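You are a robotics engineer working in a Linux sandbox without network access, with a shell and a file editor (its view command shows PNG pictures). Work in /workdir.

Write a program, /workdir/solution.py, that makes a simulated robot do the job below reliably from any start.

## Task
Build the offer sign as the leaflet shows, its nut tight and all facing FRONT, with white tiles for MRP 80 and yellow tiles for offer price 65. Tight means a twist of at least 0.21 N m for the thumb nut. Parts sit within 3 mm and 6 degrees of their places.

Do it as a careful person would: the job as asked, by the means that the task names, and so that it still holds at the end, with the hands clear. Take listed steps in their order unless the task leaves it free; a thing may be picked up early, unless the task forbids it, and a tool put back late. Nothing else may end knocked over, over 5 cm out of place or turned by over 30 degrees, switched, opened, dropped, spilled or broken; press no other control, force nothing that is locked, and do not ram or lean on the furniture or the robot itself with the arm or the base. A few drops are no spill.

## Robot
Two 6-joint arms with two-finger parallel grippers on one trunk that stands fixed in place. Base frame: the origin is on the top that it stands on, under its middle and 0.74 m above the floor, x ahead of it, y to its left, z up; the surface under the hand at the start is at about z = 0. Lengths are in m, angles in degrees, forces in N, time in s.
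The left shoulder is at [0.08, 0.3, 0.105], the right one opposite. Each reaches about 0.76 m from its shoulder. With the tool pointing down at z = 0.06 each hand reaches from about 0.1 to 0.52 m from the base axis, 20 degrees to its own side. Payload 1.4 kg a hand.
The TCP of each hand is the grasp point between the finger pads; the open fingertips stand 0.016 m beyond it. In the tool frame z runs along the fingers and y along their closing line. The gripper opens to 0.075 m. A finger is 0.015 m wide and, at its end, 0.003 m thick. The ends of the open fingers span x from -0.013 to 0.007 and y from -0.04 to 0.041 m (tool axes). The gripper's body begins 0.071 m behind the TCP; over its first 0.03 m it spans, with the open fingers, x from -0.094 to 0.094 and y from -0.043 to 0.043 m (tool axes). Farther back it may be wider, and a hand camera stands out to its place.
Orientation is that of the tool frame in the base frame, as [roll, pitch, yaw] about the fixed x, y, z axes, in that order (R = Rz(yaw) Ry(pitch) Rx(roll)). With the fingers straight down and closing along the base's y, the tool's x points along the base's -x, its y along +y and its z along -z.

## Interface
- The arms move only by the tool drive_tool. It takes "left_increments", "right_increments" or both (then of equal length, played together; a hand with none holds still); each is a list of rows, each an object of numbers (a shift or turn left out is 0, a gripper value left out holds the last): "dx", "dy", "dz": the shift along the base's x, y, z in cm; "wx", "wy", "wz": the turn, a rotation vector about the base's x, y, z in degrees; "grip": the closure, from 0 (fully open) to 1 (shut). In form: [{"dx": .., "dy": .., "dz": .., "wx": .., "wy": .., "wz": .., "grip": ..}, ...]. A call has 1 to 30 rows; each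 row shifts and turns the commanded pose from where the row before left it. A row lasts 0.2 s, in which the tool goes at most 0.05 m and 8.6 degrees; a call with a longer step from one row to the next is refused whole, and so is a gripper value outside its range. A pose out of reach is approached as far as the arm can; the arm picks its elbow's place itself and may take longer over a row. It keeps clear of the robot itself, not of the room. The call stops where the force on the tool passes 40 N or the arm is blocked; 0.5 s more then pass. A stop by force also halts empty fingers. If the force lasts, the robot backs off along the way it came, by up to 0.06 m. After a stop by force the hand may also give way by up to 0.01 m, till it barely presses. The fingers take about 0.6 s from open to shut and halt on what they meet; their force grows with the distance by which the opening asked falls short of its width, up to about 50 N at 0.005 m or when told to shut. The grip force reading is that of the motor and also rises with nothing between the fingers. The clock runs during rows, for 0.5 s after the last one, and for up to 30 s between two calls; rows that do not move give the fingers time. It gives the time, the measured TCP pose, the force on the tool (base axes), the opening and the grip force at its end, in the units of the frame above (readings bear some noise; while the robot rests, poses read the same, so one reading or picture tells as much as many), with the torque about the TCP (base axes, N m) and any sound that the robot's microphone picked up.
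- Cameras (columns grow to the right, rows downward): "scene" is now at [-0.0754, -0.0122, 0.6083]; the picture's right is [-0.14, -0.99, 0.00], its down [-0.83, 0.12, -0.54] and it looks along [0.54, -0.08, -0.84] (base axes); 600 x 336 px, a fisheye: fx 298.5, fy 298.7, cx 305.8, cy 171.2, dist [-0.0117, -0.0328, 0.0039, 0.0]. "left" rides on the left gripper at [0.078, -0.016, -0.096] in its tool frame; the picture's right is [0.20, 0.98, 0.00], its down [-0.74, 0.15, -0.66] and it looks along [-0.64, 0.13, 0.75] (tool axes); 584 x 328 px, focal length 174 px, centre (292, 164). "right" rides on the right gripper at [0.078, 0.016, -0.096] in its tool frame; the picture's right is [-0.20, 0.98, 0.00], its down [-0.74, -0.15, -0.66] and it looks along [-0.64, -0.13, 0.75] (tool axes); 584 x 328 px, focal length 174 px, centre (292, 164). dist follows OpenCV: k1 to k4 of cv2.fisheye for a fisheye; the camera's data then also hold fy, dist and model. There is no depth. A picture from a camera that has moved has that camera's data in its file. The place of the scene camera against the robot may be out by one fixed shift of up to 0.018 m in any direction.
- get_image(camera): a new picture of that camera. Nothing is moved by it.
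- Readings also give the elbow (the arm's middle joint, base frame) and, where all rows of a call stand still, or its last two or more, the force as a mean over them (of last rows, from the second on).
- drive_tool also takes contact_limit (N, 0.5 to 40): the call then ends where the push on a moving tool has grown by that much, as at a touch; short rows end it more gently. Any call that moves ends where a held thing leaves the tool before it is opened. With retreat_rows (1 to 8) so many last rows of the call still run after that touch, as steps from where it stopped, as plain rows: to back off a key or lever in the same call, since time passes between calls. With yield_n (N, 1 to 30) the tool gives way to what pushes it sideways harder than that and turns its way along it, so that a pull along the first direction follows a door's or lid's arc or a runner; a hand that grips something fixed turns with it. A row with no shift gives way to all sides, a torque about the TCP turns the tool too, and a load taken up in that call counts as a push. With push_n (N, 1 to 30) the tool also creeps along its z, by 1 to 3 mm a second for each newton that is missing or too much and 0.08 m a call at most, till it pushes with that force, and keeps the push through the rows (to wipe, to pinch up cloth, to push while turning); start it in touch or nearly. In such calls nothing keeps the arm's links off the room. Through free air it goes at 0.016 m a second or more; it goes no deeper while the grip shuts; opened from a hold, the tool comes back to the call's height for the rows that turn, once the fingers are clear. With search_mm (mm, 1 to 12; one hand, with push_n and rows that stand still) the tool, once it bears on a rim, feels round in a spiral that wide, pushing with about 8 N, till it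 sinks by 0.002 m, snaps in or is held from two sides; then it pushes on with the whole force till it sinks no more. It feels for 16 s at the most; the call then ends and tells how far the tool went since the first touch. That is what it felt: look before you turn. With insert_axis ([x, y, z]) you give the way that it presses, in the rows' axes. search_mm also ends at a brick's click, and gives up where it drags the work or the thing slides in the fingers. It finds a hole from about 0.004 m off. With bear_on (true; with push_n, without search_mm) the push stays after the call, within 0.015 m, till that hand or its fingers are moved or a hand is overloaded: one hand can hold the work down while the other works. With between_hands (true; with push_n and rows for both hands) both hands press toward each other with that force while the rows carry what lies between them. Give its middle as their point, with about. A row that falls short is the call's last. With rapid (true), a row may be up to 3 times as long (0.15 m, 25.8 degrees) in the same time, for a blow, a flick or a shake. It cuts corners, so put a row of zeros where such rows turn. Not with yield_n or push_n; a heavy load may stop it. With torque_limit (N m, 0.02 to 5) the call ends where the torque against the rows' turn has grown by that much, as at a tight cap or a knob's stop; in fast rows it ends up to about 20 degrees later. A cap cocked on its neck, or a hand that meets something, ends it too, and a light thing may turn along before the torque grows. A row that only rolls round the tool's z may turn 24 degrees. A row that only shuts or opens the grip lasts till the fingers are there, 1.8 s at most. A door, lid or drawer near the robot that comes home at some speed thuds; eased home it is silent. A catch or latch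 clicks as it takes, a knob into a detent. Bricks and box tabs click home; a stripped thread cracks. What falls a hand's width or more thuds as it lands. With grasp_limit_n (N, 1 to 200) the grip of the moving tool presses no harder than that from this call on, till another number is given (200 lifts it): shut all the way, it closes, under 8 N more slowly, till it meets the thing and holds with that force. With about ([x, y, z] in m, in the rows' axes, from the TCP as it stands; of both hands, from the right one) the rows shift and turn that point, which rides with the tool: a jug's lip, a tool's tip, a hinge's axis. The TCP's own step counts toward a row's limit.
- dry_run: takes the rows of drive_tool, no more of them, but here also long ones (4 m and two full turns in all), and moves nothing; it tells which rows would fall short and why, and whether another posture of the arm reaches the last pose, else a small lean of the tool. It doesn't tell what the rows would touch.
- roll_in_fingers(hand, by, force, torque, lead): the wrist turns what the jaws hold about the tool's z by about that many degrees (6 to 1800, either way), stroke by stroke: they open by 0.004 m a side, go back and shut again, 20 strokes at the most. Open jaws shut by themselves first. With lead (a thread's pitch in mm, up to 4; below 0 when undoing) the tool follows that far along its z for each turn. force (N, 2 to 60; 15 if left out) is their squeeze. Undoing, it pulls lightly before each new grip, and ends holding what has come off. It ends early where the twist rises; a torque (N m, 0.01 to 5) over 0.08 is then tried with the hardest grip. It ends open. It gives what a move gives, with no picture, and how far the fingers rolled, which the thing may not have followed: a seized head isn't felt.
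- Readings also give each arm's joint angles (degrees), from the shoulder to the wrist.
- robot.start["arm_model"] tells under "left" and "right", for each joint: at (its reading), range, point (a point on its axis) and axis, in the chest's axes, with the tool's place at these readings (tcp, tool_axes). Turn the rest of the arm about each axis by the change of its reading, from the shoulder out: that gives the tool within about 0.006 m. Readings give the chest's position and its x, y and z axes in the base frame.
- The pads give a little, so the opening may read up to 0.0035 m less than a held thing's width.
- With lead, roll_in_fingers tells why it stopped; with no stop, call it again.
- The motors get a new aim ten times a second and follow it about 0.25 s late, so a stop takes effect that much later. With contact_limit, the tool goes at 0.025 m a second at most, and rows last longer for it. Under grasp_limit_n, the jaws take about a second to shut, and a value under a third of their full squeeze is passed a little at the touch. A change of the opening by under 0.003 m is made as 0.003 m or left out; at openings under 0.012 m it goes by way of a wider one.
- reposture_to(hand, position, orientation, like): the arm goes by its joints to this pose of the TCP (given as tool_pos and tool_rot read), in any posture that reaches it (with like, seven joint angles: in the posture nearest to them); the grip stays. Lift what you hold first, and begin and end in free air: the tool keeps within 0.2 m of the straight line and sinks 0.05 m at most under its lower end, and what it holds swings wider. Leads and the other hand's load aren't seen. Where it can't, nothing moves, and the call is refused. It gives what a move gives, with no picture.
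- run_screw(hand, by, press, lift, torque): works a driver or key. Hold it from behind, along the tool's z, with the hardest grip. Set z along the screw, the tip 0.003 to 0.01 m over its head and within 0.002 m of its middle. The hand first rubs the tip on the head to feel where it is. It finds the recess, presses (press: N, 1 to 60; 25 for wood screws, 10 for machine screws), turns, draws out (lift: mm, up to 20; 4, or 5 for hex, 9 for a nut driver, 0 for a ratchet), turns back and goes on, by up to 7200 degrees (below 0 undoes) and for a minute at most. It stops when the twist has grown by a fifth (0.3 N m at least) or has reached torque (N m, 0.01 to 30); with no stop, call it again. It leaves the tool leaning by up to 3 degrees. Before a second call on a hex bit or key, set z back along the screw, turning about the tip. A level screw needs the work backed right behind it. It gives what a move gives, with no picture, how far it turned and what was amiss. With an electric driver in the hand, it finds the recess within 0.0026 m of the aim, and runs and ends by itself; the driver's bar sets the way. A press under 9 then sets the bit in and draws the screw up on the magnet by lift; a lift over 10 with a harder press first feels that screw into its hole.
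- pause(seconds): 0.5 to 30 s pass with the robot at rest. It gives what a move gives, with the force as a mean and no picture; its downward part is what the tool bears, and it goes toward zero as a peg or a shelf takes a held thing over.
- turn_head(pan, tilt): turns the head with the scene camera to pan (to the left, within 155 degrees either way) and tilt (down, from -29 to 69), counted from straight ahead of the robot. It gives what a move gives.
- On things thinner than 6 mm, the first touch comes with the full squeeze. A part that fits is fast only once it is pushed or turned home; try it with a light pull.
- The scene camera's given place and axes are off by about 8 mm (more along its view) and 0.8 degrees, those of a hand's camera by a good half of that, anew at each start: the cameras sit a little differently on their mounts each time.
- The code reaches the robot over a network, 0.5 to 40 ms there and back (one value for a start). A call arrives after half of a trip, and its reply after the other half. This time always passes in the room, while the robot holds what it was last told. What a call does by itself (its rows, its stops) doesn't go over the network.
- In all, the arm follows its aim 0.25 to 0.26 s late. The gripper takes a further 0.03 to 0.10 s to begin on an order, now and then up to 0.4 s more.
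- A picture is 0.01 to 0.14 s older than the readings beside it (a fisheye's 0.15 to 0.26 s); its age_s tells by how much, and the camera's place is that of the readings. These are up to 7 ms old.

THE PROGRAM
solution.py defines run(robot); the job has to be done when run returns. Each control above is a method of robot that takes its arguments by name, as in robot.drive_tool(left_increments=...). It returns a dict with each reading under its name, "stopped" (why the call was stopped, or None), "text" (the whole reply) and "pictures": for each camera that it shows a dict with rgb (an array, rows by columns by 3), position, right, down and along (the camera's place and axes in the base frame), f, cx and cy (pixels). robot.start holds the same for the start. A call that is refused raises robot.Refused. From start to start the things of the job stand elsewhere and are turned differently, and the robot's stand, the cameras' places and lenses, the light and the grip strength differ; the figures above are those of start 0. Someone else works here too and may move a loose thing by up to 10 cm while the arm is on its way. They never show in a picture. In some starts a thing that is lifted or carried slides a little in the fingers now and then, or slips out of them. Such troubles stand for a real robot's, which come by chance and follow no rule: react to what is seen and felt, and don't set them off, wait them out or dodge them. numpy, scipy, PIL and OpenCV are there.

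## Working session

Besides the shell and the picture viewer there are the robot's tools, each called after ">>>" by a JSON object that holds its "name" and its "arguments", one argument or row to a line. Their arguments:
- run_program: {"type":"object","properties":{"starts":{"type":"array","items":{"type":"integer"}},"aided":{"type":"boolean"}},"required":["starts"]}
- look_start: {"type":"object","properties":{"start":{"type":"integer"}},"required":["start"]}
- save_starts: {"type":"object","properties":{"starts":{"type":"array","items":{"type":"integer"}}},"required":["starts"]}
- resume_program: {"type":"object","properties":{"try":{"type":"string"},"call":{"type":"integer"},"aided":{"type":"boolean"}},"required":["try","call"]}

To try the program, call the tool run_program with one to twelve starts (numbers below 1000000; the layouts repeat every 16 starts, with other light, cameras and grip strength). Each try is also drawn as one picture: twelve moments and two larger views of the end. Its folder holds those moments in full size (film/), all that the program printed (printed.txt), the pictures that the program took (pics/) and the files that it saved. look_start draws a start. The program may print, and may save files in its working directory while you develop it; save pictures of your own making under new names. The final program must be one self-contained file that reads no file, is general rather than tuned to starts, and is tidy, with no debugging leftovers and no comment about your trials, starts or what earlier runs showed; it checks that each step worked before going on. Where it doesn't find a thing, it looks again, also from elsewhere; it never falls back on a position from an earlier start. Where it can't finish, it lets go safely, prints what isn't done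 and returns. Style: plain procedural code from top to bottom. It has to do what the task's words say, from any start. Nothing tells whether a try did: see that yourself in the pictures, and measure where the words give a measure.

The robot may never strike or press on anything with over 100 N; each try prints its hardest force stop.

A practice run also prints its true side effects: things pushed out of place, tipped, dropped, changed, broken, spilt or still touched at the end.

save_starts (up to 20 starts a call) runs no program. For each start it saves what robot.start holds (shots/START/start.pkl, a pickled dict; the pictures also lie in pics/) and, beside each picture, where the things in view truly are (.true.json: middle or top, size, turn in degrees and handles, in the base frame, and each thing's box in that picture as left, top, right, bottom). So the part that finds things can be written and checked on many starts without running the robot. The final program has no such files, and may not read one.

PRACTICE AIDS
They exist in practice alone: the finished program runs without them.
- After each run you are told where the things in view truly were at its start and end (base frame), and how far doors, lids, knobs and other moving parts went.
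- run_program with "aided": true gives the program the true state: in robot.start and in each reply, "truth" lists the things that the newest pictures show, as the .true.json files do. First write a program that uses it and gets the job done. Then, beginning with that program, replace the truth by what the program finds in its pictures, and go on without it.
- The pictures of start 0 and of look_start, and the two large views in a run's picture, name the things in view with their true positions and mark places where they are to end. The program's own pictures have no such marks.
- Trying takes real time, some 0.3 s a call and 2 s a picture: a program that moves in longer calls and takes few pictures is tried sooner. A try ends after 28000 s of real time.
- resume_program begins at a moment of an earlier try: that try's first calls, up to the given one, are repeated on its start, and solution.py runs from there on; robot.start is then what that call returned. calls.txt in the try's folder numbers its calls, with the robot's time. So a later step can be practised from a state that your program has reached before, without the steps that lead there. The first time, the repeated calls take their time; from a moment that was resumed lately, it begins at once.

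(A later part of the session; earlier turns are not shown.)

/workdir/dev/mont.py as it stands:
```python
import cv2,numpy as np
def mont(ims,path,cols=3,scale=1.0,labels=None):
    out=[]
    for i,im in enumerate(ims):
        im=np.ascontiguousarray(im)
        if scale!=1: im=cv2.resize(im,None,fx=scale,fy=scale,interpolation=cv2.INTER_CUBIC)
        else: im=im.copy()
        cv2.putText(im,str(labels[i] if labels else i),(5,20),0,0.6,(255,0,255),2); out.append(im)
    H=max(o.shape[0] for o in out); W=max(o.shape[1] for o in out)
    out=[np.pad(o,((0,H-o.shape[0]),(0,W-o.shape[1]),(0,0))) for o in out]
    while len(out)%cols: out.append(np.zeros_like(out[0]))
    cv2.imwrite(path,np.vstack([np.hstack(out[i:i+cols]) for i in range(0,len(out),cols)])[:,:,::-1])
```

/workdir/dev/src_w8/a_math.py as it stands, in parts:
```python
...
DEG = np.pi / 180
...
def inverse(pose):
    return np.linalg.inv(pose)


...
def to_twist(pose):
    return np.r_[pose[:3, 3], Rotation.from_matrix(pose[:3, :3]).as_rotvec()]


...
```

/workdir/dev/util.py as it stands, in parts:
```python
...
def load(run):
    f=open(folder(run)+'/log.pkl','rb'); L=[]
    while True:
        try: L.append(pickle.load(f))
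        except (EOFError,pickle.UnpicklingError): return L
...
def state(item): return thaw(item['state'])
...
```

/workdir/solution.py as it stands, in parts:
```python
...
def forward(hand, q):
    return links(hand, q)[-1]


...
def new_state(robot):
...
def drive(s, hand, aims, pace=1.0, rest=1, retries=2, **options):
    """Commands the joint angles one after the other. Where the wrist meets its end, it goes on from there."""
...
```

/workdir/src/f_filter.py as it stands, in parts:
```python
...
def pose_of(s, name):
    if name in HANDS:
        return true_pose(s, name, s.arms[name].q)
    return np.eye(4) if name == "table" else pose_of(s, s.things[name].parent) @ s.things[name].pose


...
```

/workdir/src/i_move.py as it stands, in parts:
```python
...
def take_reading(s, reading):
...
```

```bash
cd /workdir/dev && cat > t9.py <<'E'
from util import *
# errors of tool vs screwing pose per call
L=load(sys.argv[1]); a,b=int(sys.argv[2]),int(sys.argv[3]); hand=sys.argv[4]
s=None
for it in L:
    if it['name']=='get_image' and it['state'] and it['n']<=b+3:
        s=state(it)
        if it['n']>=a: print(it['n'],'pic',it['args'], 'nut',to_twist(s.things['nut'].pose)*U,'foot',pose_of(s,'foot')[:3,3]*1e3,'aim-q',(s.arms[hand].aim-s.arms[hand].q)/DEG,'sticks',(s.arms[hand].sticks/DEG).round(1).tolist())
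    elif a<=it['n']<=b and s is not None and it['name']!='get_image':
        take_reading(s,it['reply'])
        A=it['args']; rows=A.get(hand+'_increments',[]); 
        tot=np.array([[x.get(k,0) for k in('dx','dy','dz','wx','wy','wz')] for x in rows]).sum(0)*[10,10,10,1,1,1] if rows else ''
        T=inverse(pose_of(s,'nut'))@pose_of(s,hand)
        print(it['n'],len(rows),'tcp',T[:3,3]*1e3,'zax',T[:3,2]/DEG,'q',s.arms[hand].q/DEG,'w',round(s.arms[hand].width*1e3,1),'F',np.array(it['reply'][hand+'_wrist_force']).round(0),it['reply'][hand+'_ft_torque'][2],(it['reply']['stopped'] or '')[:40], 'J4' if 'joint 4' in it['reply']['text'] else '')
E
python t9.py 29/39 516 605 left | cut -c1-190
```

```text
516 13 tcp [-0.31  0.05 57.64] zax [  3.41   2.45 -57.14] q [-48.14  13.88  73.88  86.26  -0.89 -69.66] w 55.1 F [ 4. -5.  3.] -0.08  
517 pic {'camera': 'left'} nut [ -0.1    0.04 127.71  -0.17  -0.    -0.  ] foot [249.42  33.41   0.03] aim-q [ 1.53 -1.01  2.15  1.41 -0.19 -1.65] sticks [[-0.1, -1.3, 1.6, -1.0, -3.1, -2.3]
518 5 tcp [ 1.39  4.99 33.11] zax [  1.54   2.46 -57.22] q [-47.11  14.54  79.03  82.33  -0.38 -69.34] w 55.1 F [-1.  0.  3.] 0.04  
519 pic {'camera': 'left'} nut [ -0.05   0.03 127.65  -0.25   0.05  -0.  ] foot [249.39  33.34   0.03] aim-q [ 1.2   1.95  1.09  0.89  0.74 -0.38] sticks [[-0.1, -1.3, 1.6, -1.0, -3.1, -2.3]
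520 4 tcp [ 2.09  3.85 19.59] zax [  1.24   2.17 -57.24] q [-47.12  14.53  82.17  79.47   0.06 -69.28] w 55.1 F [-0. -1.  2.] 0.11  
521 3 tcp [-0.54  4.53 17.69] zax [  0.61   2.09 -57.25] q [-46.98  14.38  82.81  79.6    0.26 -69.26] w 55.1 F [ 3. -5.  3.] 0.11  
522 3 tcp [-0.85  4.21 17.46] zax [  0.54   2.12 -57.25] q [-47.25  14.41  82.83  79.63   0.22 -69.23] w 55.1 F [ 2. -2.  0.] 0.03  
523 3 tcp [-0.93  4.06 17.55] zax [  0.54   2.12 -57.25] q [-47.35  14.4   82.82  79.65   0.22 -69.23] w 55.1 F [ 3. -1.  0.] 0.05  
524 3 tcp [-1.08  3.1  17.97] zax [  0.53   2.14 -57.25] q [-47.55  14.5   82.63  79.85   0.19 -69.23] w 55.1 F [ 2. -2. -1.] 0.02  
525 3 tcp [ 0.31  3.24 17.57] zax [  0.97   1.92 -57.26] q [-47.2   14.42  82.78  79.17   0.35 -68.48] w 55.1 F [ 4. -3.  2.] 0.05  
526 3 tcp [ 0.3   2.72 17.73] zax [  0.91   1.98 -57.25] q [-47.48  14.4   82.76  79.31   0.27 -69.26] w 55.1 F [ 3. -3.  0.] -0.05  
527 3 tcp [ 0.18  2.73 17.92] zax [  0.87   2.01 -57.25] q [-47.53  14.45  82.67  79.44   0.24 -69.21] w 55.1 F [ 3. -2. -0.] -0.02  
528 3 tcp [-1.23  2.82 18.17] zax [  0.52   2.1  -57.25] q [-47.59  14.49  82.59  79.89   0.18 -69.27] w 55.1 F [ 1. -0. -2.] -0.04  
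529 3 tcp [-1.33  3.25 17.98] zax [  0.6    2.04 -57.26] q [-47.27  14.31  82.81  79.67   0.26 -69.16] w 55.1 F [ 0. -1. -2.] 0.1  
530 3 tcp [-1.21  3.31 18.25] zax [  0.58   1.98 -57.26] q [-47.17  14.38  82.69  79.75   0.37 -68.96] w 55.1 F [-1. -1. -3.] 0.06  
531 0 tcp [-1.21  3.31 18.35] zax [  0.58   1.98 -57.26] q [-47.17  14.38  82.66  79.78   0.37 -68.96] w 55.1 F [-1.  0. -3.] 0.09  
532 1 tcp [-1.21  3.38 18.34] zax [  0.63   1.93 -57.26] q [-47.14  14.31  82.74  79.68   0.4  -68.93] w 55.1 F [-1.  0. -2.] 0.09  
533 4 tcp [ 1.24  2.54 56.85] zax [  2.96   1.45 -57.2 ] q [-47.08  14.41  73.62  86.35   0.46 -68.83] w 55.1 F [-1.  2. -4.] 0.09  
534 pic {'camera': 'left'} nut [ -0.06   0.03 127.6   -0.34   0.09  -0.  ] foot [249.33  33.35   0.03] aim-q [ 1.41 -0.27  0.39  1.45 -0.06 -0.15] sticks [[0.2, -1.3, 0.8, -0.7, -2.2, -1.8],
535 5 tcp [ 1.29  1.54 37.6 ] zax [  1.71   1.27 -57.26] q [-47.05  14.59  78.11  82.86   0.99 -68.66] w 55.1 F [-0. -1.  2.] 0.11  
536 pic {'camera': 'left'} nut [ -0.06   0.05 127.57  -0.41   0.13  -0.  ] foot [249.29  33.32   0.03] aim-q [ 1.4   1.89  1.55  0.61  0.47 -0.25] sticks [[0.2, -1.3, 0.8, -0.7, -2.2, -1.8],
537 4 tcp [ 0.57  1.38 20.33] zax [  0.83   1.05 -57.28] q [-46.92  14.54  82.2   79.63   1.43 -68.56] w 55.1 F [-0. -2.  3.] 0.07  
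538 3 tcp [-0.57  1.23 24.9 ] zax [  1.87   0.98 -57.26] q [-47.27  13.35  82.45  79.42   1.23 -68.6 ] w 55.1 F [ 4. -4.  2.] 0.03  
539 3 tcp [-0.06  0.52 23.7 ] zax [  1.85   0.96 -57.26] q [-47.38  13.39  82.7   79.15   1.27 -69.31] w 55.1 F [2. 0. 2.] -0.07  
540 3 tcp [-0.19 -0.07 23.52] zax [  1.86   0.95 -57.26] q [-47.48  13.41  82.72  79.12   1.27 -69.22] w 55.1 F [1. 0. 3.] 0.06  
541 3 tcp [-0.19  1.39 22.48] zax [  1.88   1.65 -57.24] q [-47.59  13.46  82.81  79.1    0.47 -69.26] w 55.1 F [ 2. -0.  3.] -0.03  
542 3 tcp [-0.26  1.16 22.41] zax [  1.84   1.6  -57.24] q [-47.61  13.49  82.81  79.1    0.57 -69.19] w 55.1 F [0. 0. 3.] 0.0  
543 3 tcp [-0.11  0.11 21.23] zax [  1.92   1.56 -57.24] q [-47.78  13.48  83.08  78.75   0.61 -69.16] w 55.1 F [ 2. -0.  2.] -0.03  
544 3 tcp [ 0.38  0.52 21.28] zax [  2.07   1.48 -57.24] q [-47.41  13.41  83.13  78.58   0.7  -68.9 ] w 55.1 F [ 3. -4.  3.] 0.06  
545 3 tcp [ 0.09  0.13 21.11] zax [  1.96   1.55 -57.24] q [-47.74  13.47  83.11  78.72   0.6  -69.22] w 55.1 F [ 4. -4.  2.] -0.03  
546 3 tcp [ 0.23  0.3  20.8 ] zax [  2.02   1.44 -57.24] q [-47.46  13.39  83.27  78.5    0.78 -69.06] w 55.1 F [ 4. -4.  4.] 0.08  
547 3 tcp [ 0.04  0.47 20.82] zax [  2.02   1.42 -57.24] q [-47.41  13.39  83.27  78.5    0.81 -68.7 ] w 55.1 F [ 1. -4.  2.] 0.06  
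548 4 tcp [-0.42  1.29 22.4 ] zax [  1.78   1.04 -57.26] q [-47.05  13.47  82.89  79.08   1.27 -68.38] w 55.1 F [ 0.  0. -0.] -0.1  
549 1 tcp [ 0.31  0.92 22.44] zax [  1.95   0.92 -57.26] q [-47.03  13.42  82.95  78.8    1.36 -68.67] w 30.9 F [-0.  0.  0.] -0.02  
550 12 tcp [ 0.73 -0.19 22.44] zax [ -0.52  -0.48 -57.29] q [-50.87  21.9   72.13  83.45   3.18 -22.61] w 30.8 F [-6.  5.  0.] 0.08  
551 11 tcp [ 1.95 -0.65 22.91] zax [ -1.87   0.13 -57.27] q [-56.75  23.66  69.55  85.6    2.95  21.76] w 30.9 F [ 2. -6.  3.] 0.14  
552 11 tcp [ 1.01 -1.87 22.12] zax [ -3.81   1.38 -57.15] q [-61.3   19.16  75.8   85.89   2.63  67.15] w 31.1 F [ 2. -6.  2.] 0.13  
553 4 tcp [ 0.1  -1.37 21.74] zax [ -4.18   1.51 -57.12] q [-61.28  19.24  75.85  86.18   2.69  67.59] w 31.1 F [-4.  7. -1.] 0.06  
554 1 tcp [ 0.65 -1.68 21.81] zax [ -4.03   1.43 -57.14] q [-61.28  19.23  75.81  86.     2.71  67.48] w 46.1 F [ 0. -0. -1.] 0.03  
555 28 tcp [ 0.22 -2.08 19.01] zax [ -1.1    2.66 -57.22] q [-48.16  16.84  79.38  82.3    0.04 -68.65] w 46.1 F [ 3. -4.  2.] -0.07  
556 3 tcp [-0.98  0.5  17.05] zax [ -1.66   2.7  -57.21] q [-47.73  16.84  79.9   82.35   0.14 -68.72] w 46.1 F [ 4. -5.  3.] -0.03  
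557 3 tcp [-2.89  0.94 15.46] zax [ -2.15   2.79 -57.19] q [-47.71  16.8   80.36  82.46   0.14 -68.81] w 46.1 F [ 4. -5.  2.] -0.07  
558 3 tcp [-6.91  1.51 28.41] zax [ -2.7    2.91 -57.16] q [-47.73  16.85  77.4   86.01   0.11 -68.73] w 46.2 F [-1.  1. -4.] 0.04  
559 1 tcp [-1.77 -0.85 29.34] zax [ -1.45   2.23 -57.23] q [-47.76  16.85  77.09  84.83   0.69 -68.77] w 30.7 F [-2.  1. -1.] 0.04  
560 11 tcp [-2.2  -1.73 29.15] zax [ -0.24   2.27 -57.25] q [-52.5   22.12  70.15  85.64   0.28 -23.69] w 30.6 F [-4.  5. -0.] 0.1  
561 11 tcp [-1.38 -1.42 28.84] zax [  0.85   2.26 -57.24] q [-58.44  21.16  71.41  84.19  -0.05  20.83] w 30.6 F [ 5. -7.  5.] 0.14  
562 11 tcp [-0.78 -0.18 28.48] zax [  0.57   0.98 -57.28] q [-61.89  14.58  80.17  81.76   1.37  67.41] w 30.5 F [ 4. -5.  4.] 0.11  
563 2 tcp [-0.64 -0.05 28.01] zax [  0.62   1.15 -57.28] q [-61.96  14.56  80.33  81.64   1.06  67.55] w 30.5 F [ 4. -6.  8.] 0.11  
564 1 tcp [-0.49  0.12 27.99] zax [  0.71   1.13 -57.28] q [-61.86  14.49  80.43  81.52   1.02  67.55] w 45.5 F [-0. -0.  0.] 0.0  
565 28 tcp [-3.46 -2.21 25.22] zax [ -2.43   2.42 -57.19] q [-48.06  17.58  77.32  85.1    0.54 -68.26] w 45.5 F [ 6. -7.  3.] -0.1  
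566 3 tcp [-5.76 -0.1  20.22] zax [ -3.29   2.56 -57.14] q [-47.75  17.45  78.72  84.58   0.56 -68.74] w 45.5 F [ 4. -6.  2.] -0.09  
567 3 tcp [-5.31 -0.08 21.15] zax [ -3.09   2.53 -57.16] q [-47.73  17.39  78.53  84.61   0.54 -68.63] w 45.5 F [-0. -1. -3.] 0.04  
568 1 tcp [-1.22 -1.22 20.88] zax [ -2.15   2.24 -57.21] q [-47.77  17.43  78.45  83.66   0.72 -68.67] w 31.0 F [ 0. -0.  0.] 0.15  
569 12 tcp [-2.38 -1.43 20.87] zax [ -1.8    2.74 -57.2 ] q [-52.49  23.31  70.68  85.57   0.24 -23.79] w 30.9 F [-5.  7. -2.] 0.12  
570 11 tcp [-1.65 -0.71 20.78] zax [ -0.72   2.89 -57.22] q [-58.35  22.4   71.84  84.24  -0.07  20.55] w 30.7 F [ 5. -7.  2.] 0.12  
571 11 tcp [-0.56  0.49 20.73] zax [ -0.27   1.62 -57.27] q [-61.89  15.39  81.02  81.15   1.13  66.86] w 30.6 F [ 4. -7.  1.] 0.09  
572 3 tcp [-0.98  0.41 19.69] zax [  0.07   1.85 -57.27] q [-62.12  15.01  81.79  80.55   0.62  67.03] w 30.6 F [ 3. -6.  7.] 0.03  
573 1 tcp [-0.33  0.55 19.72] zax [  0.17   1.84 -57.27] q [-61.95  15.04  81.75  80.46   0.58  67.1 ] w 45.6 F [ 1.  1. -0.] -0.02  
574 28 tcp [-5.02 -1.62 24.23] zax [ -2.56   2.39 -57.19] q [-47.96  17.19  78.09  84.85   0.6  -68.66] w 45.6 F [ 4. -6.  4.] -0.1  
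575 3 tcp [-6.36 -0.83 21.69] zax [ -3.     2.52 -57.16] q [-47.89  17.16  78.77  84.61   0.54 -68.79] w 45.6 F [ 4. -5.  3.] -0.08  
576 1 tcp [-2.1  -2.31 21.3 ] zax [ -2.05   2.16 -57.22] q [-47.9   17.15  78.76  83.55   0.84 -69.21] w 30.7 F [ 4. -6.  2.] -0.08  
577 12 tcp [-3.63 -1.46 20.91] zax [ -1.57   2.58 -57.22] q [-52.49  22.74  71.44  85.12   0.35 -23.89] w 30.7 F [-5.  6.  1.] 0.14  
578 11 tcp [-2.6  -0.   20.74] zax [ -0.37   2.83 -57.22] q [-58.35  21.75  72.7   83.67  -0.15  20.74] w 30.6 F [ 5. -8.  3.] 0.09  
579 11 tcp [-0.91  1.34 20.66] zax [  0.15   2.11 -57.26] q [-62.09  15.03  81.59  80.76   0.51  66.77] w 30.6 F [ 4. -6.  2.] 0.17  
580 3 tcp [-1.05  1.37 19.89] zax [  0.68   2.33 -57.24] q [-62.33  14.51  82.48  80.    -0.08  67.04] w 30.6 F [ 4. -7.  7.] 0.06  
581 1 tcp [-0.54  1.52 19.86] zax [  0.98   2.42 -57.24] q [-62.37  14.37  82.68  79.7   -0.29  67.01] w 45.5 F [ 0. -1.  1.] -0.04  
582 28 tcp [-6.15 -1.52 20.31] zax [ -2.91   2.69 -57.16] q [-48.11  17.2   78.98  84.35   0.54 -68.7 ] w 45.5 F [ 4. -6.  4.] -0.07  
583 1 tcp [-2.66 -3.2  20.35] zax [ -2.13   2.26 -57.21] q [-48.14  17.18  78.92  83.45   0.81 -69.15] w 30.7 F [ 3. -5.  1.] -0.04  
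584 12 tcp [-4.73 -1.65 19.49] zax [ -2.07   2.62 -57.2 ] q [-52.54  22.93  71.61  85.26   0.46 -23.84] w 30.6 F [-5.  6. -1.] 0.08  
585 11 tcp [-3.36  0.59 19.79] zax [ -1.08   3.07 -57.2 ] q [-58.28  22.25  72.36  84.27  -0.12  20.62] w 30.5 F [ 4. -7.  3.] 0.11  
586 11 tcp [-0.73  2.58 19.74] zax [ -0.05   2.3  -57.25] q [-61.94  15.15  81.69  80.81   0.42  67.03] w 30.5 F [ 4. -6.  2.] 0.1  
587 3 tcp [-1.12  2.79 18.76] zax [  0.59   2.61 -57.23] q [-62.24  14.47  82.85  79.88  -0.3   67.45] w 30.5 F [ 3. -7.  9.] 0.1  
588 1 tcp [-0.33  2.99 19.02] zax [  0.78   2.6  -57.23] q [-62.06  14.44  82.83  79.75  -0.37  67.53] w 45.5 F [ 0.  1. -0.] 0.03  
589 28 tcp [-5.36 -1.7  20.28] zax [ -3.21   2.77 -57.14] q [-48.12  17.71  78.35  84.78   0.53 -68.62] w 45.5 F [ 5. -6.  3.] -0.06  
590 1 tcp [-2.22 -2.98 18.53] zax [ -2.28   2.19 -57.21] q [-48.03  17.24  79.17  83.19   0.9  -69.04] w 30.7 F [ 5. -6.  3.] -0.1  
591 12 tcp [-4.61 -1.57 18.86] zax [ -1.88   2.63 -57.2 ] q [-52.53  22.73  71.99  84.9    0.38 -24.03] w 30.6 F [-3.  4.  0.] 0.07  
592 11 tcp [-3.55  0.66 18.69] zax [ -0.58   2.89 -57.22] q [-58.31  21.61  73.41  83.32  -0.12  20.79] w 30.5 F [ 3. -6.  2.] 0.11  
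593 11 tcp [-0.93  2.35 18.79] zax [  0.04   2.1  -57.26] q [-61.93  14.94  82.14  80.4    0.57  67.13] w 30.5 F [ 4. -6.  2.] 0.11  
594 3 tcp [-1.18  2.82 17.58] zax [  0.76   2.21 -57.25] q [-62.09  14.15  83.45  79.26  -0.01  67.38] w 30.5 F [ 4. -7.  9.] 0.04  
595 1 tcp [-0.63  2.62 18.02] zax [  0.96   2.11 -57.25] q [-62.04  14.08  83.41  79.14   0.01  67.42] w 45.5 F [ 1. -1.  1.] -0.02  
596 28 tcp [-1.96 -1.56 17.96] zax [ -3.7    5.55 -56.91] q [-49.23  19.47  76.32  86.19  -2.2  -70.3 ] w 45.5 F [ 5. -6.  3.] -0.08  
597 3 tcp [-8.    0.77 12.34] zax [ -5.08   5.73 -56.78] q [-49.05  19.05  78.26  85.87  -2.03 -69.73] w 45.6 F [ 4. -8.  4.] 0.06  
598 3 tcp [-7.12  1.06 16.45] zax [ -4.75   5.6  -56.82] q [-48.93  19.05  77.26  86.58  -1.95 -69.41] w 45.6 F [-0. -2. -4.] 0.08  
599 3 tcp [-7.13  1.18 16.55] zax [ -4.69   5.56 -56.83] q [-48.91  18.98  77.34  86.49  -1.91 -69.38] w 45.6 F [-0. -2. -3.] 0.07  J4
600 4 tcp [ 7.31  0.74 49.04] zax [  3.27  -0.03 -57.2 ] q [-46.39  14.65  75.3   83.67   2.09 -68.49] w 45.5 F [ 1. -1. -2.] 0.06  
601 1 tcp [ 8.35  0.6  50.33] zax [  3.61  -0.42 -57.18] q [-46.24  14.61  75.1   83.5    2.42 -68.07] w 0.0 F [-2.  2. -4.] 0.06  
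602 1 tcp [ 8.42  0.66 50.43] zax [  3.61  -0.42 -57.18] q [-46.23  14.63  75.05  83.53   2.42 -68.05] w 54.6 F [-1.  1. -3.] 0.05  
603 0 tcp [ 8.5   0.71 50.53] zax [  3.61  -0.42 -57.18] q [-46.22  14.65  75.    83.56   2.42 -68.04] w 54.6 F [-1.  1. -3.] 0.09  
604 1 tcp [ 8.5   0.71 50.63] zax [  3.61  -0.42 -57.18] q [-46.22  14.66  74.97  83.58   2.42 -68.04] w 54.6 F [-1.  1. -2.] 0.09  
605 3 tcp [ 8.7   0.99 59.58] zax [  4.32  -0.13 -57.13] q [-46.6   14.62  72.85  85.19   1.84 -68.35] w 54.6 F [-2.  5. -4.] -0.08  
606 pic {'camera': 'left'} nut [ -0.05   0.05 124.4   -0.48   0.16  -0.  ] foot [249.26  33.32   0.03] aim-q [ 0.05  1.2   2.99  2.61 -1.7  -1.01] sticks [[0.2, -1.0, 3.0, -0.1, -2.0, -0.9],
608 pic {'camera': 'left'} nut [ -0.05   0.08 124.05  -0.61   0.33   0.03] foot [249.24  33.3    0.03] aim-q [ 0.09  1.93  3.9   1.66 -0.37 -1.13] sticks [[0.2, -1.0, 3.0, -0.1, -2.0, -0.9],
```

```bash
cd /workdir/dev && grep -l reposture *.py ../*.py ../*/*.py 2>/dev/null | sort -u | head; cat > t10.py <<'E'
from util import *
L=load(sys.argv[1]); hand=sys.argv[2]; last=None
for it in L:
    if it['name']=='get_image' and it['state']:
        s=pickle.loads(it['state']); m=(s.arms[hand].sticks.mean(0)/DEG)
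        if last is None or np.abs(m-last).max()>0.5: print(it['n'],'mean sticks',m.round(1),'q',(s.arms[hand].q/DEG).round(0)); last=m
    elif it['name']!='get_image':
        t=it['reply']['text']
        if hand+'_increments' in it['args'] and ('at its end' in t or 'reach' in t) or it['reply']['stopped']:
            ex=[l for l in t.split('\n') if not l.startswith(('left_','right_','time_s','chest','head pan'))]
            print(it['n'],' '.join(ex)[:230])
E
python t10.py 29/39 left | head -60
```

```text
4 mean sticks [ 0.1 -0.   0.2  0.   0.   0. ] q [ 30. -10.  80.  66.  -0.   0.]
13 mean sticks [-0.   0.  -0.3  0.  -0.1 -0.1] q [ 30. -10.  80.  65.   0.   0.]
90 left joints allow a turn about the tool's z of: [170.0, -70.0] stops so far: 1 stopped in row 4 (left hand): the arm was blocked (hand on something outside); the commanded pose is now the measured one
96 mean sticks [ 0.3  0.1 -0.6  0.6  0.2  0.3] q [ 30. -10.  81.  64.  -0.  -1.]
109 left joints allow a turn about the tool's z of: [200.0, -40.0] stops so far: 2 stopped in row 5 (left hand): the arm was blocked (hand on something outside); the commanded pose is now the measured one
118 mean sticks [-0.2 -0.  -0.2  0.8  0.  -0.1] q [-45.  -2. 118.  61.   2. -45.]
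130 left joints allow a turn about the tool's z of: [170.0, -70.0] stops so far: 3 stopped in row 4 (left hand): the arm was blocked (hand on something outside); the commanded pose is now the measured one
211 mean sticks [-0.6 -0.5  0.5  0.3 -0.8 -0.2] q [-58. -15. 134.  59.  10.  90.]
238 mean sticks [-0.6 -0.6  1.4 -0.6 -1.7 -1. ] q [-71.   5.  87.  82. -17. 101.]
265 mean sticks [-1.1 -0.6  1.4 -0.8 -1.9 -1.4] q [-70.   3.  92.  77. -17.  99.]
330 mean sticks [-0.6 -0.2  0.9 -0.3 -1.5 -0.8] q [ 28. -11.  83.  62.  -2.  -2.]
341 left hand out of reach, approached as far as the arm can: row 18 (row 18: joint 4 at its end (1 is at the shoulder); short by 0.006 m and 2.0 degrees) left joints allow a turn about the tool's z of: [140.0, -100.0] stops so far: 3
343 mean sticks [-0.1  0.3  1.5 -0.4 -1.  -0.3] q [-54.  16.  73.  78.   1. -16.]
358 mean sticks [-0.1 -0.3  1.6 -0.4 -1.7 -0.8] q [-54.  14.  78.  76.  -1. -17.]
391 mean sticks [-0.1 -0.3  1.6 -0.4 -1.9 -1.9] q [-54.  14.  81.  73.  -0. -17.]
457 mean sticks [-0.1  0.2  2.2 -0.5 -2.4 -2. ] q [-54.  18.  72.  81.   3.   4.]
500 mean sticks [-0.1 -0.4  2.7 -0.5 -2.4 -2.2] q [-54.  15.  79.  75.   3.   3.]
534 mean sticks [ 0.6 -0.2  1.5  0.5 -1.5 -1.1] q [-47.  14.  74.  86.   0. -69.]
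595 left hand out of reach, approached as far as the arm can: row 1 (row 1: the arm can't take that pose from this posture; short by 0.0 m and 3.0 degrees) left joints allow a turn about the tool's z of: [50.0, -190.0] stops so far: 3
599 left hand out of reach, approached as far as the arm can: row 1 (row 1: joint 4 at its end (1 is at the shoulder); short by 0.007 m and 0.0 degrees) left joints allow a turn about the tool's z of: [10.0, -40.0] stops so far: 3
606 mean sticks [ 0.7  0.   3.7  1.  -1.3 -0.2] q [-47.  15.  73.  85.   2. -68.]
640 left hand out of reach, approached as far as the arm can: row 4 (row 4: joint 4 at its end (1 is at the shoulder); short by 0.002 m and 6.0 degrees) left joints allow a turn about the tool's z of: [130.0, -110.0] stops so far: 3
647 left hand out of reach, approached as far as the arm can: row 1 (row 1: joint 4 at its end (1 is at the shoulder); short by 0.01 m and 0.0 degrees) left joints allow a turn about the tool's z of: [10.0, -40.0] stops so far: 3
652 left hand out of reach, approached as far as the arm can: row 1 (row 1: joint 4 at its end (1 is at the shoulder); short by 0.008 m and 3.0 degrees) left joints allow a turn about the tool's z of: [140.0, -100.0] stops so far: 3
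654 left hand out of reach, approached as far as the arm can: row 3 (row 3: joint 4 at its end (1 is at the shoulder); short by 0.002 m and 6.0 degrees) left joints allow a turn about the tool's z of: [80.0, -20.0] stops so far: 3
658 left hand out of reach, approached as far as the arm can: row 20 (row 20: joint 4 at its end (1 is at the shoulder); short by 0.002 m and 6.0 degrees) left joints allow a turn about the tool's z of: [150.0, -90.0] stops so far: 3
665 left hand out of reach, approached as far as the arm can: row 7 (row 7: joint 4 at its end (1 is at the shoulder); short by 0.001 m and 6.0 degrees) left joints allow a turn about the tool's z of: [60.0, -10.0] stops so far: 3
669 left hand out of reach, approached as far as the arm can: row 19 (row 19: joint 4 at its end (1 is at the shoulder); short by 0.002 m and 6.0 degrees) left joints allow a turn about the tool's z of: [150.0, -90.0] stops so far: 3
674 left hand out of reach, approached as far as the arm can: row 7 (row 7: joint 4 at its end (1 is at the shoulder); short by 0.002 m and 6.0 degrees) left joints allow a turn about the tool's z of: [60.0, -10.0] stops so far: 3
678 left hand out of reach, approached as far as the arm can: row 20 (row 20: joint 4 at its end (1 is at the shoulder); short by 0.002 m and 6.0 degrees) left joints allow a turn about the tool's z of: [160.0, -80.0] stops so far: 3
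683 left hand out of reach, approached as far as the arm can: row 5 (row 5: joint 4 at its end (1 is at the shoulder); short by 0.002 m and 6.0 degrees) left joints allow a turn about the tool's z of: [70.0, -10.0] stops so far: 3
687 left hand out of reach, approached as far as the arm can: row 22 (row 22: joint 4 at its end (1 is at the shoulder); short by 0.003 m and 3.0 degrees) left joints allow a turn about the tool's z of: [10.0, -70.0] stops so far: 3
692 left hand out of reach, approached as far as the arm can: row 5 (row 5: joint 4 at its end (1 is at the shoulder); short by 0.002 m and 6.0 degrees) left joints allow a turn about the tool's z of: [70.0, -10.0] stops so far: 3
696 left hand out of reach, approached as far as the arm can: row 24 (row 24: joint 4 at its end (1 is at the shoulder); short by 0.002 m and 6.0 degrees) left joints allow a turn about the tool's z of: [10.0, -70.0] stops so far: 3
704 left hand out of reach, approached as far as the arm can: row 2 (row 2: joint 4 at its end (1 is at the shoulder); short by 0.002 m and 6.0 degrees) left joints allow a turn about the tool's z of: [90.0, -150.0] stops so far: 3
710 left hand out of reach, approached as far as the arm can: row 1 (row 1: joint 4 at its end (1 is at the shoulder); short by 0.013 m and 0.0 degrees) left joints allow a turn about the tool's z of: [20.0, -40.0] stops so far: 3
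714 left hand out of reach, approached as far as the arm can: row 2 (row 2: joint 4 at its end (1 is at the shoulder); short by 0.002 m and 3.0 degrees) left joints allow a turn about the tool's z of: [130.0, -110.0] stops so far: 3
716 left hand out of reach, approached as far as the arm can: row 6 (row 6: joint 4 at its end (1 is at the shoulder); short by 0.002 m and 6.0 degrees) left joints allow a turn about the tool's z of: [60.0, -10.0] stops so far: 3
720 left hand out of reach, approached as far as the arm can: row 14 (row 14: joint 4 at its end (1 is at the shoulder); short by 0.002 m and 3.0 degrees) left joints allow a turn about the tool's z of: [110.0, -130.0] stops so far: 3
727 left joints allow a turn about the tool's z of: [90.0, -150.0] stops so far: 3 stopped in row 11 (left hand): the held thing left the tool; the commanded pose is now the measured one
731 mean sticks [ 0.3  0.8  4.7  1.7 -0.7  2.7] q [-46.  16.  79.  87.   1. -65.]
750 mean sticks [ 0.3  0.5  4.2  1.7 -0.1  2.5] q [-47.  17.  75.  87.   2. -69.]
763 left joints allow a turn about the tool's z of: [140.0, -100.0] stops so far: 3 stopped in row 11 (left hand): the held thing left the tool; the commanded pose is now the measured one
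767 mean sticks [ 0.   0.2  3.7  1.3 -0.1  1.9] q [-46.  16.  78.  87.   2. -65.]
788 left joints allow a turn about the tool's z of: [110.0, -130.0] stops so far: 3 stopped in row 7 (left hand): the held thing left the tool; the commanded pose is now the measured one
792 mean sticks [-0.1  0.   3.   1.1 -0.   1.1] q [-47.  16.  77.  87.   2. -67.]
821 left hand out of reach, approached as far as the arm can: row 3 (row 3: joint 4 at its end (1 is at the shoulder); short by 0.012 m and 1.0 degrees) left joints allow a turn about the tool's z of: [140.0, -100.0] stops so far: 3
823 mean sticks [-0.1  0.   2.8  0.7 -0.1  0.3] q [-51.  20.  68.  87.   4. -21.]
```

```bash
cd /workdir && cat build.py && cat > dev/x_rep.py <<'E'
def run(robot):
    s=new_state(robot); h='left'; arm=s.arms[h]
    def rep(q):
        P=forward(h,q)
        r=robot.reposture_to(hand=h,position=P[:3,3].tolist(),orientation=Rotation.from_matrix(P[:3,:3]).as_euler('xyz',degrees=True).tolist(),like=list(s.reading['left_joint angles']))
        t0=s.reading['time_s']; take_reading(s,r); arm.aim=q.copy()
        print('rep',round(r['time_s']-t0,2),'aim-q',(q-arm.q)/DEG,[l for l in r['text'].split('\n') if not l.startswith(('left_','right_','time_s','chest','head pan'))])
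    def band(q):
        out=[]
        for sg in (1,-1):
            drive(s,h,[q+sg*4*DEG,q],rest=3); out.append((q-arm.q)/DEG)
        print('  centre',np.mean(out,0),'half',np.diff(out,axis=0)[0]/2)
    q0=np.array([0,10,80,70,0,0])*DEG
    drive(s,h,[q0],rest=3); band(q0)
    rep(q0); drive(s,h,[q0],rest=3); print('  still',(q0-arm.q)/DEG); band(q0)
    for q in np.array([[-47,15,70,80,0,-69],[-47,15,70,80,0,69],[-20,-10,100,60,20,90],[-10,40,50,60,-20,-30]])*DEG:
        drive(s,h,[q],rest=3); band(q)
    try: drive(s,h,[q+np.array([5,-5,5,5,5,5])*DEG],contact_limit=0.5)
    except Setback as e: print(e)
    q=arm.aim.copy(); band(q)
    rep(q); band(q)
    rep(q+np.array([1,1,1,1,1,1])*DEG); band(arm.aim.copy())
E
python build.py dev/hook.py dev/x_rep.py && tail -3 solution.py
```

```text
import sys,glob,re
# usage: build.py [extra dev files...]   concatenates src modules (+ dev files) into solution.py
def strip(t): return re.sub(r'^from (?:[a-z]_\w+|util|hook) import \*\n','',t,flags=re.M)
parts=[strip(open(f).read()).strip('\n') for f in sorted(glob.glob('/workdir/src/[a-z]_*.py'))+sys.argv[1:]]
open('/workdir/solution.py','w').write('\n\n\n'.join(parts)+'\n')
    q=arm.aim.copy(); band(q)
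    rep(q); band(q)
    rep(q+np.array([1,1,1,1,1,1])*DEG); band(arm.aim.copy())
```

>>> {"name": "run_program", "arguments": {
  "starts": [0,39],
  "aided": true
}}

```text
start 0: the program ran to its end; ended at 57 s after 28 calls; force stops 0; side effects: none; picture: runs/030_start0/film.png
truly, at the start (base frame, m): sign foot middle [0.274, -0.118, 0.068], turned -17.0 degrees; sign column middle [0.416, 0.25, 0.035], turned -88.0 degrees; price rail middle [0.453, -0.142, 0.017], turned 114.0 degrees; zero tile middle [0.29, -0.29, 0.037], turned -90.0 degrees; eight tile middle [0.29, -0.39, 0.037], turned -90.0 degrees; five tile middle [0.36, -0.29, 0.037], turned -90.0 degrees; six tile middle [0.36, -0.34, 0.037], turned -90.0 degrees; header board middle [0.385, 0.125, 0.071], turned 0.0 degrees; thumb nut middle [0.319, 0.044, 0.008], turned 93.0 degrees; rose soap carton middle [0.421, 0.36, 0.043], turned -93.0 degrees; moth ball carton middle [0.343, 0.36, 0.037], turned -89.0 degrees; seven tile middle [0.36, -0.39, 0.037], turned -90.0 degrees; three tile middle [0.29, -0.34, 0.037], turned -90.0 degrees; flush block carton middle [0.499, 0.36, 0.035], turned -88.0 degrees; air freshener carton middle [0.265, 0.36, 0.039], turned -86.0 degrees; rose soap carton middle [0.421, 0.455, 0.043], turned -88.0 degrees
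truly, at the end (base frame, m): sign foot middle [0.274, -0.118, 0.068], turned -17.0 degrees; sign column middle [0.416, 0.25, 0.035], turned -88.0 degrees; price rail middle [0.453, -0.142, 0.017], turned 114.0 degrees; zero tile middle [0.29, -0.29, 0.037], turned -90.0 degrees; eight tile middle [0.29, -0.39, 0.037], turned -90.0 degrees; five tile middle [0.36, -0.29, 0.037], turned -90.0 degrees; six tile middle [0.36, -0.34, 0.037], turned -90.0 degrees; header board middle [0.385, 0.125, 0.071], turned 0.0 degrees; thumb nut middle [0.319, 0.044, 0.008], turned 93.0 degrees; seven tile middle [0.36, -0.39, 0.037], turned -90.0 degrees; three tile middle [0.29, -0.34, 0.037], turned -90.0 degrees; flush block carton middle [0.499, 0.36, 0.035], turned -88.0 degrees; rose soap carton middle [0.421, 0.36, 0.043], turned -93.0 degrees; flush block carton middle [0.499, 0.455, 0.035], turned -92.0 degrees; rose soap carton middle [0.421, 0.455, 0.043], turned -88.0 degrees; moth ball carton middle [0.343, 0.36, 0.037], turned -89.0 degrees
  centre [ 0.   -0.09 -0.32  0.16  0.08 -0.01] half [0.33 0.66 0.85 0.74 0.5  0.68]
rep 0.7 aim-q [0.33 0.57 0.5  0.83 0.57 0.68] []
  still [0.31 0.65 0.45 0.8  0.57 0.66]
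  centre [ 0.   -0.14 -0.23  0.11 -0.13 -0.05] half [0.4  1.02 0.41 0.92 0.63 0.8 ]
  centre [ 0.02 -0.42  0.2  -0.07 -0.05 -0.03] half [0.27 0.93 0.62 0.69 0.46 0.6 ]
  centre [-0.09 -0.49  0.29 -0.37 -0.18 -0.03] half [0.26 1.03 0.73 0.65 0.41 0.59]
  centre [ 0.1  -0.04 -0.02 -0.31  0.19 -0.18] half [0.22 0.65 0.91 0.57 0.37 0.46]
  centre [ 0.03 -0.03 -1.24  0.25 -0.15 -0.11] half [0.15 1.31 0.1  0.66 0.56 0.73]
the left arm stopped: stopped in row 1 (left hand): the force on the tool changed by as much as was asked; the commanded pose now lies on the row's line, as far along as the tool got
  centre [ 0.04 -0.44  0.19 -0.14  0.13  0.24] half [0.17 1.43 0.72 0.83 0.58 0.71]
rep 0.7 aim-q [0.23 0.88 0.97 0.6  0.73 0.86] []
  centre [ 0.08 -0.41  0.07 -0.14 -0.06 -0.1 ] half [0.22 1.33 0.78 0.77 0.82 0.64]
rep 0.7 aim-q [0.43 1.29 0.98 0.86 0.78 0.74] []
  centre [-0.09 -0.14 -0.56  0.1  -0.12  0.06] half [0.11 1.56 0.27 0.7  0.45 0.51]

start 39: the program ran to its end; ended at 57 s after 28 calls; force stops 0; side effects: none; picture: runs/030_start39/film.png
truly, at the start (base frame, m): sign foot middle [0.166, 0.052, 0.068], turned 90.0 degrees; sign column middle [0.382, -0.04, 0.035], turned -171.0 degrees; price rail middle [0.438, 0.038, 0.017], turned 92.0 degrees; zero tile middle [0.19, -0.14, 0.037], turned -90.0 degrees; eight tile middle [0.19, -0.24, 0.037], turned -90.0 degrees; five tile middle [0.26, -0.14, 0.037], turned -90.0 degrees; six tile middle [0.26, -0.19, 0.037], turned -90.0 degrees; header board middle [0.285, 0.278, 0.071], turned 0.0 degrees; thumb nut middle [0.287, 0.078, 0.008], turned -7.0 degrees; seven tile middle [0.26, -0.24, 0.037], turned -90.0 degrees; flush block carton middle [0.399, 0.51, 0.035], turned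 -88.0 degrees; rose soap carton middle [0.321, 0.51, 0.043], turned -93.0 degrees; three tile middle [0.19, -0.19, 0.037], turned -90.0 degrees; oats carton middle [0.295, -0.525, 0.02], turned -87.0 degrees; moth ball carton middle [0.243, 0.51, 0.037], turned -89.0 degrees; leaflet middle [0.571, -0.059, 0.133], turned -90.0 degrees
truly, at the end (base frame, m): sign foot middle [0.166, 0.052, 0.068], turned 90.0 degrees; sign column middle [0.382, -0.04, 0.035], turned -171.0 degrees; price rail middle [0.438, 0.038, 0.017], turned 92.0 degrees; zero tile middle [0.19, -0.14, 0.037], turned -90.0 degrees; eight tile middle [0.19, -0.24, 0.037], turned -90.0 degrees; five tile middle [0.26, -0.14, 0.037], turned -90.0 degrees; six tile middle [0.26, -0.19, 0.037], turned -90.0 degrees; header board middle [0.285, 0.278, 0.071], turned 0.0 degrees; thumb nut middle [0.287, 0.078, 0.008], turned -7.0 degrees; seven tile middle [0.26, -0.24, 0.037], turned -90.0 degrees; three tile middle [0.19, -0.19, 0.037], turned -90.0 degrees; oats carton middle [0.295, -0.525, 0.02], turned -87.0 degrees; leaflet middle [0.571, -0.059, 0.133], turned -90.0 degrees; salt carton middle [0.195, -0.525, 0.018], turned -94.0 degrees; flush block carton middle [0.399, 0.51, 0.035], turned -88.0 degrees; rose soap carton middle [0.321, 0.51, 0.043], turned -93.0 degrees
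  centre [-0.2  -0.03 -0.21  0.23 -0.23 -0.15] half [0.16 0.81 0.91 0.38 0.5  0.57]
rep 0.7 aim-q [-0.    0.71  0.78  0.51  0.29  0.46] []
  still [-0.    0.74  0.69  0.56  0.29  0.46]
  centre [ 0.1   0.09 -0.31 -0.13 -0.11  0.04] half [0.27 0.86 0.7  0.79 0.73 0.48]
  centre [-0.01 -0.36  0.12 -0.18 -0.09  0.06] half [0.23 0.83 0.66 0.81 0.63 0.51]
  centre [-0.06  0.07 -0.38  0.11 -0.05 -0.12] half [ 0.2   1.42 -0.05  1.02  0.73  0.56]
  centre [-0.04 -0.33  0.12 -0.24  0.04 -0.16] half [0.25 0.75 0.53 0.93 0.56 0.52]
  centre [-0.12  0.38 -1.03  0.19 -0.24 -0.04] half [ 0.05  1.71 -0.06  1.14  0.82  0.64]
the left arm stopped: stopped in row 1 (left hand): the force on the tool changed by as much as was asked; the commanded pose now lies on the row's line, as far along as the tool got
  centre [ 0.13  0.17 -1.1   0.75  0.06  0.16] half [0.2  1.41 0.41 0.74 0.82 0.81]
rep 0.8 aim-q [ 0.34  1.49 -0.81  1.15  0.94  0.97] []
  centre [ 0.05  0.01 -0.92  0.52 -0.1  -0.06] half [0.   1.19 1.08 0.72 0.6  0.44]
rep 0.8 aim-q [0.34 1.39 0.36 1.22 0.85 0.73] []
  centre [-0.   -0.1  -0.13 -0.11 -0.17 -0.11] half [-0.03  1.65  0.65  0.77  0.58  0.71]
```

```bash
cd /workdir && cat src/j_plan.py; grep -n "sticks" src/*.py | cut -c1-60 | wc -l
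```

```text
from i_move import *
# ---------------------------------------------------------------- room to move

AMPLE = 0.04  # a clearance beyond this counts for nothing more
ARM_BERTH = 0.025  # extra room that one arm leaves the other
PARKED = {hand: np.array([30 * SIDE[hand], -10, 80, 65, 0, 0]) * DEG for hand in HANDS}


def skin(solids, spacing):
    """Points spread over the surfaces of the solids."""
    points = []
    for body in solids:
        for a, b, c in body.corners[ConvexHull(body.corners).simplices]:
            count = int(3 * max(np.linalg.norm(b - a), np.linalg.norm(c - a), np.linalg.norm(c - b)) / spacing) + 1
            u, v = np.tril_indices(count + 1)
            points.append(a + np.outer(count - u, b - a) / count + np.outer(v, c - a) / count)
    corners = [body.corners for body in solids]
    points, kept = np.vstack(corners + points), []
    while len(points):
        kept.append(points[0])
        points = points[np.linalg.norm(points - points[0], axis=1) > 0.75 * spacing]
    return np.array(kept)


FINGER_SKIN = np.vstack([FINGER_TIP, skin(FINGERS[1].solids, 0.012)])
HAND_SKINS = {hand: skin([BODY] + CAMERA_SOLIDS[hand], 0.016) for hand in HANDS}
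LINK_SKINS = [skin(solids, spacing) for solids, spacing in zip(LINK_SOLIDS, (0.05, 0.045, 0.028, 0.03))]
LINK_SKINS[0] = LINK_SKINS[0][LINK_SKINS[0][:, 2] > 0.05]  # the shoulder itself can't give way
PART_SKINS = {kind: skin(part.solids, 0.014) for kind, part in MODELS.items()}


def clearance(s, bodies, points, floor=0.01):
    """Distance of each point from the bodies, the clutter and the table top, which counts as lying `floor` lower."""
    flat = points.reshape(-1, 3)
    room = np.minimum(flat[:, 2] + floor, AMPLE)
    if s.clutter is not None:
        cells = (flat - np.r_[GRID[0, 0], 0]) / (2 * CELL)
        room = np.minimum(room, ndimage.map_coordinates(s.clutter, cells.T, order=1, mode="nearest"))
    x, y, z = np.ascontiguousarray(flat.T)
    for name, pose, solids in bodies:
        corners, berth = apply(pose, np.vstack([body.corners for body in solids])), ARM_BERTH * name.startswith(HANDS)
        low, high = corners.min(0) - AMPLE - berth, corners.max(0) + AMPLE + berth
        near = np.flatnonzero((z < high[2]) & (z > low[2]) & (y < high[1]) & (y > low[1]) & (x < high[0]) & (x > low[0]))
        if len(near):
            room[near] = np.minimum(room[near], -depth_in(solids, apply(inverse(pose), flat[near])) - berth)
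    return room.reshape(points.shape[:-1])


def obstacles(s, hands, without=()):
    """All bodies but these hands' own, what they hold, and the parts named."""
    skipped = list(without) + [name for hand in hands for name in riders_of(s, hand)]
    return [body for body in all_bodies(s) if not body[0].startswith(tuple(hands)) and body[0] not in skipped]


def arm_room(s, hand, q, width, bodies, load=None):
    """Least clearance of the arm at each row of motor angles; the fingertips and a load may go close by things."""
    arm = s.arms[hand]
    poses = base_error(hand, arm.errors) @ np.array(links(hand, np.nan_to_num(q + joint_errors(hand, arm, q))))
    finger = FINGER_SKIN + [0, width / 2, 0]
    points = np.vstack([finger, finger * [1, -1, 1], HAND_SKINS[hand]])
    grip = apply(poses[4], points)
    room = (clearance(s, bodies, grip) + 0.008 * ramp(points[:, 2], -0.015, 0.005)).min(-1)
    limbs = np.concatenate([apply(pose, link) for pose, link in zip(poses, LINK_SKINS)], -2)
    room = np.minimum(room, clearance(s, [body for body in bodies if body[0] not in ("base", "unknown")], limbs).min(-1))
    if load is not None:
        load = apply(poses[4], load)
        room = np.minimum(room, clearance(s, bodies, load, 0).min(-1))
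        grip = np.concatenate([grip, load], -2)
    own = -depth_in(LINK_SOLIDS[0], apply(inverse(poses[0]), grip)).max(-1) + 0.005
    outward = apply(turn(2, -np.nan_to_num(q[..., 0])) @ inverse(BASE[hand]) @ poses[3], np.zeros(3))[..., 0]
    return np.where((joint_room(q) < -0.2 * DEG) | (outward < 0.05), -1, np.minimum(room, own))


def load_of(s, hand):
    """Points on all that the hand carries, in the tool's frame, or None."""
    points = [apply(relative(s, name, hand)[0], PART_SKINS[s.things[name].kind]) for name in riders_of(s, hand)]
    return np.vstack(points) if points else None


def within_reach(s, hand, poses, pivot=np.zeros(3)):
    """Motor angles for tool poses; where the wrist can't bend far enough, the tool leans about the pivot instead."""
    q = motor_angles(s, hand, poses)
    for _ in range(4):
        excess = np.nan_to_num(np.maximum(q[..., 3] - JOINT_HIGH[3] + 0.1 * DEG, 0))
        centre = shift(*np.moveaxis(apply(poses, pivot), -1, 0)) @ turn(2, np.nan_to_num(q[..., 0]))
        poses = centre @ turn(1, -0.7 * excess) @ inverse(centre) @ poses
        q = motor_angles(s, hand, poses)
    return q


def leg_is_clear(s, hand, a, b, trip):
    """Whether the straight way between two sets of angles is clear; near the trip's ends less room will do."""
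    q = np.linspace(a, b, int(np.abs(b - a).max() / (2.5 * DEG)) + 2)
    needed = np.min([0.7 * room + 0.03 * trip.berth * np.abs(q - end).max(1) / DEG for end, room in trip.ends], 0)
    needed = np.minimum(needed, trip.berth)
    return all((arm_room(s, hand, q[k::3], s.arms[hand].width, trip.bodies, trip.load) > needed[k::3]).all()
               for k in range(min(3, len(q))))


def waypoints(s, hand, start, goal, trip):
    """Clear postures to pass through: first those straight above the ends, then random ones along the way."""
    above = within_reach(s, hand, raised(true_pose(s, hand, start), np.array([0.04, 0.09])))
    above = np.vstack([above, within_reach(s, hand, raised(true_pose(s, hand, goal), np.array([0.04, 0.09])))])
    mix, size = s.random.uniform(-0.1, 1.1, (400, 1)).clip(0, 1), s.random.uniform(0.1, 1.5, (400, 1))
    vias = start + mix * (goal - start) + size * s.random.normal([0, -25, -25, 0, 0, 0], [8, 8, 12, 14, 8, 15], (400, 6)) * DEG
    vias = np.clip(vias, JOINT_LOW + 2 * DEG, JOINT_HIGH - 2 * DEG)
    vias = vias[np.argsort(np.linalg.norm(vias - start, axis=1) + np.linalg.norm(vias - goal, axis=1))]
    vias = vias[arm_room(s, hand, vias, s.arms[hand].width, trip.bodies, trip.load) > trip.berth + 0.002]
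    return list(above[joint_room(above) > -0.2 * DEG]) + list(vias[::max(1, len(vias) // 50)])


def route(s, hand, goal):
    """Motor angles that lead to the goal clear of everything, by way of up to two postures; None if there are none."""
    start, trip = s.arms[hand].q, SimpleNamespace(bodies=obstacles(s, [hand]), load=load_of(s, hand))
    rooms = arm_room(s, hand, np.array([start, goal]), s.arms[hand].width, trip.bodies, trip.load)
    trip.ends = list(zip((start, goal), np.minimum(rooms, rooms / 0.7) - 0.001))
    for trip.berth in (0.02, 0.014, 0.011, 0.009, 0.007) if rooms[1] >= 0 else ():
        if leg_is_clear(s, hand, start, goal, trip):
            return [goal]
        outs, ins = [], []
        for via in waypoints(s, hand, start, goal, trip):
            leaves, arrives = (leg_is_clear(s, hand, end, via, trip) for end in (start, goal))
            if leaves and arrives:
                return [via, via, goal]
            pairs = [(via, other) for other in ins[:2] + ins[2:][-2:]] * leaves
            pairs += [(other, via) for other in outs[:2] + outs[2:][-2:]] * arrives
            for first, second in pairs:
                if leg_is_clear(s, hand, first, second, trip):
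                    return [first, first, second, second, goal]
            outs, ins = outs + [via] * leaves, ins + [via] * arrives
    return None


def travel(s, hand, goal, **options):
    path = None if np.isnan(goal).any() else route(s, hand, goal)
    if path is None:
        raise Setback(f"the {hand} arm finds no clear way")
    follow_freely(s, hand, path, **options)


def line_to(s, hand, goal, pivot=np.zeros(3), **options):
    """Takes the tool along a straight line to the goal."""
    start = pose_of(s, hand)
    twist = to_twist(inverse(start) @ goal)
    count = int(max(np.linalg.norm(twist[:3]) / 0.008, np.linalg.norm(twist[3:]) / (4 * DEG))) + 1
    poses = np.array([start @ from_twist(twist * k / count) for k in range(1, count + 1)])
    follow(s, hand, within_reach(s, hand, poses, pivot), **options)


def park(s, *hands):
    for hand in hands:
        if np.abs(s.arms[hand].q - PARKED[hand]).max() > 4 * DEG:
            travel(s, hand, PARKED[hand])


def viewpoints(s, hand, spots, weigh, keep_clear=()):
    """Worth and motor angles of postures in which the hand's camera sees the spots; `weigh` rates the lines of sight."""
    def angles(low, high):
        return s.random.uniform(low, high, 8000) * DEG

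    arm, mount, middle = s.arms[hand], s.things[hand + " camera"].pose, spots.mean(0)
    azimuth = np.arctan2(*(middle - BASE[hand][:3, 3])[1::-1])
    eyes = (turn(2, azimuth + angles(-30, 30)) @ turn(1, angles(-75, 25)) @ turn(0, angles(-40, 40))
            @ turn(2, angles(-110, 110)) @ DOWN @ mount)
    sight = (eyes @ turn(0, angles(-5, 28)) @ turn(1, angles(-35, 35)))[:, :3, 2]
    distance = s.random.uniform(0.11, 0.4, len(eyes))
    eyes[:, :3, 3] = middle - distance[:, None] * sight
    q, seen = motor_angles(s, hand, eyes @ inverse(mount)), apply(inverse(eyes), spots)
    worth = weigh(sight) * (joint_room(q) > 4 * DEG) * (np.abs(q[:, 4]) < 42 * DEG) / (distance + 0.08)
    q, eyes, seen, worth = (values[worth > 0] for values in (q, eyes, seen, worth))
    shows = (np.abs(seen[..., 0]) < 1.4 * seen[..., 2]) & (np.abs(seen[..., 1]) < 0.85 * seen[..., 2])
    for pose, solids in [(np.eye(4), [BODY])] + [(finger_offset(s, hand, side), FINGERS[side].solids) for side in FINGERS]:
        shows &= ~hides(solids, (inverse(pose) @ mount)[:3, 3], apply(inverse(pose) @ mount, seen), 3 * MM)
    bodies, views = obstacles(s, [hand]), []
    for _, pose, solids in bodies:
        if depth_in(solids, apply(inverse(pose), middle)) > -0.25:
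            shows &= ~hides(solids, (inverse(pose) @ eyes)[:, None, :3, 3], apply(inverse(pose), spots), -1 * MM)
    worth *= shows.mean(1) ** 2 / (1 + 0.06 * np.linalg.norm(q - arm.q, axis=1))
    ranked = np.argsort(-worth)[:(worth > 0).sum()]
    while len(ranked) and len(views) < 6:
        batch, ranked = ranked[:100], ranked[100:]
        clear = batch[arm_room(s, hand, q[batch], arm.width, bodies + list(keep_clear)) > 0.028]
        views += [(worth[k], hand, q[k]) for k in clear]
    return views


def go_to_view(s, hands, spots, weigh, keep_clear=()):
    """Brings the camera of one of the hands to where it sees the spots best; gives that hand, or None."""
    views = [view for hand in hands for view in viewpoints(s, hand, spots, weigh, keep_clear)]
    for _, hand, goal in sorted(views, key=lambda view: -view[0])[:5]:
        path = route(s, hand, goal)
        if path is not None:
            follow_freely(s, hand, path)
            return hand
    return None
16
```

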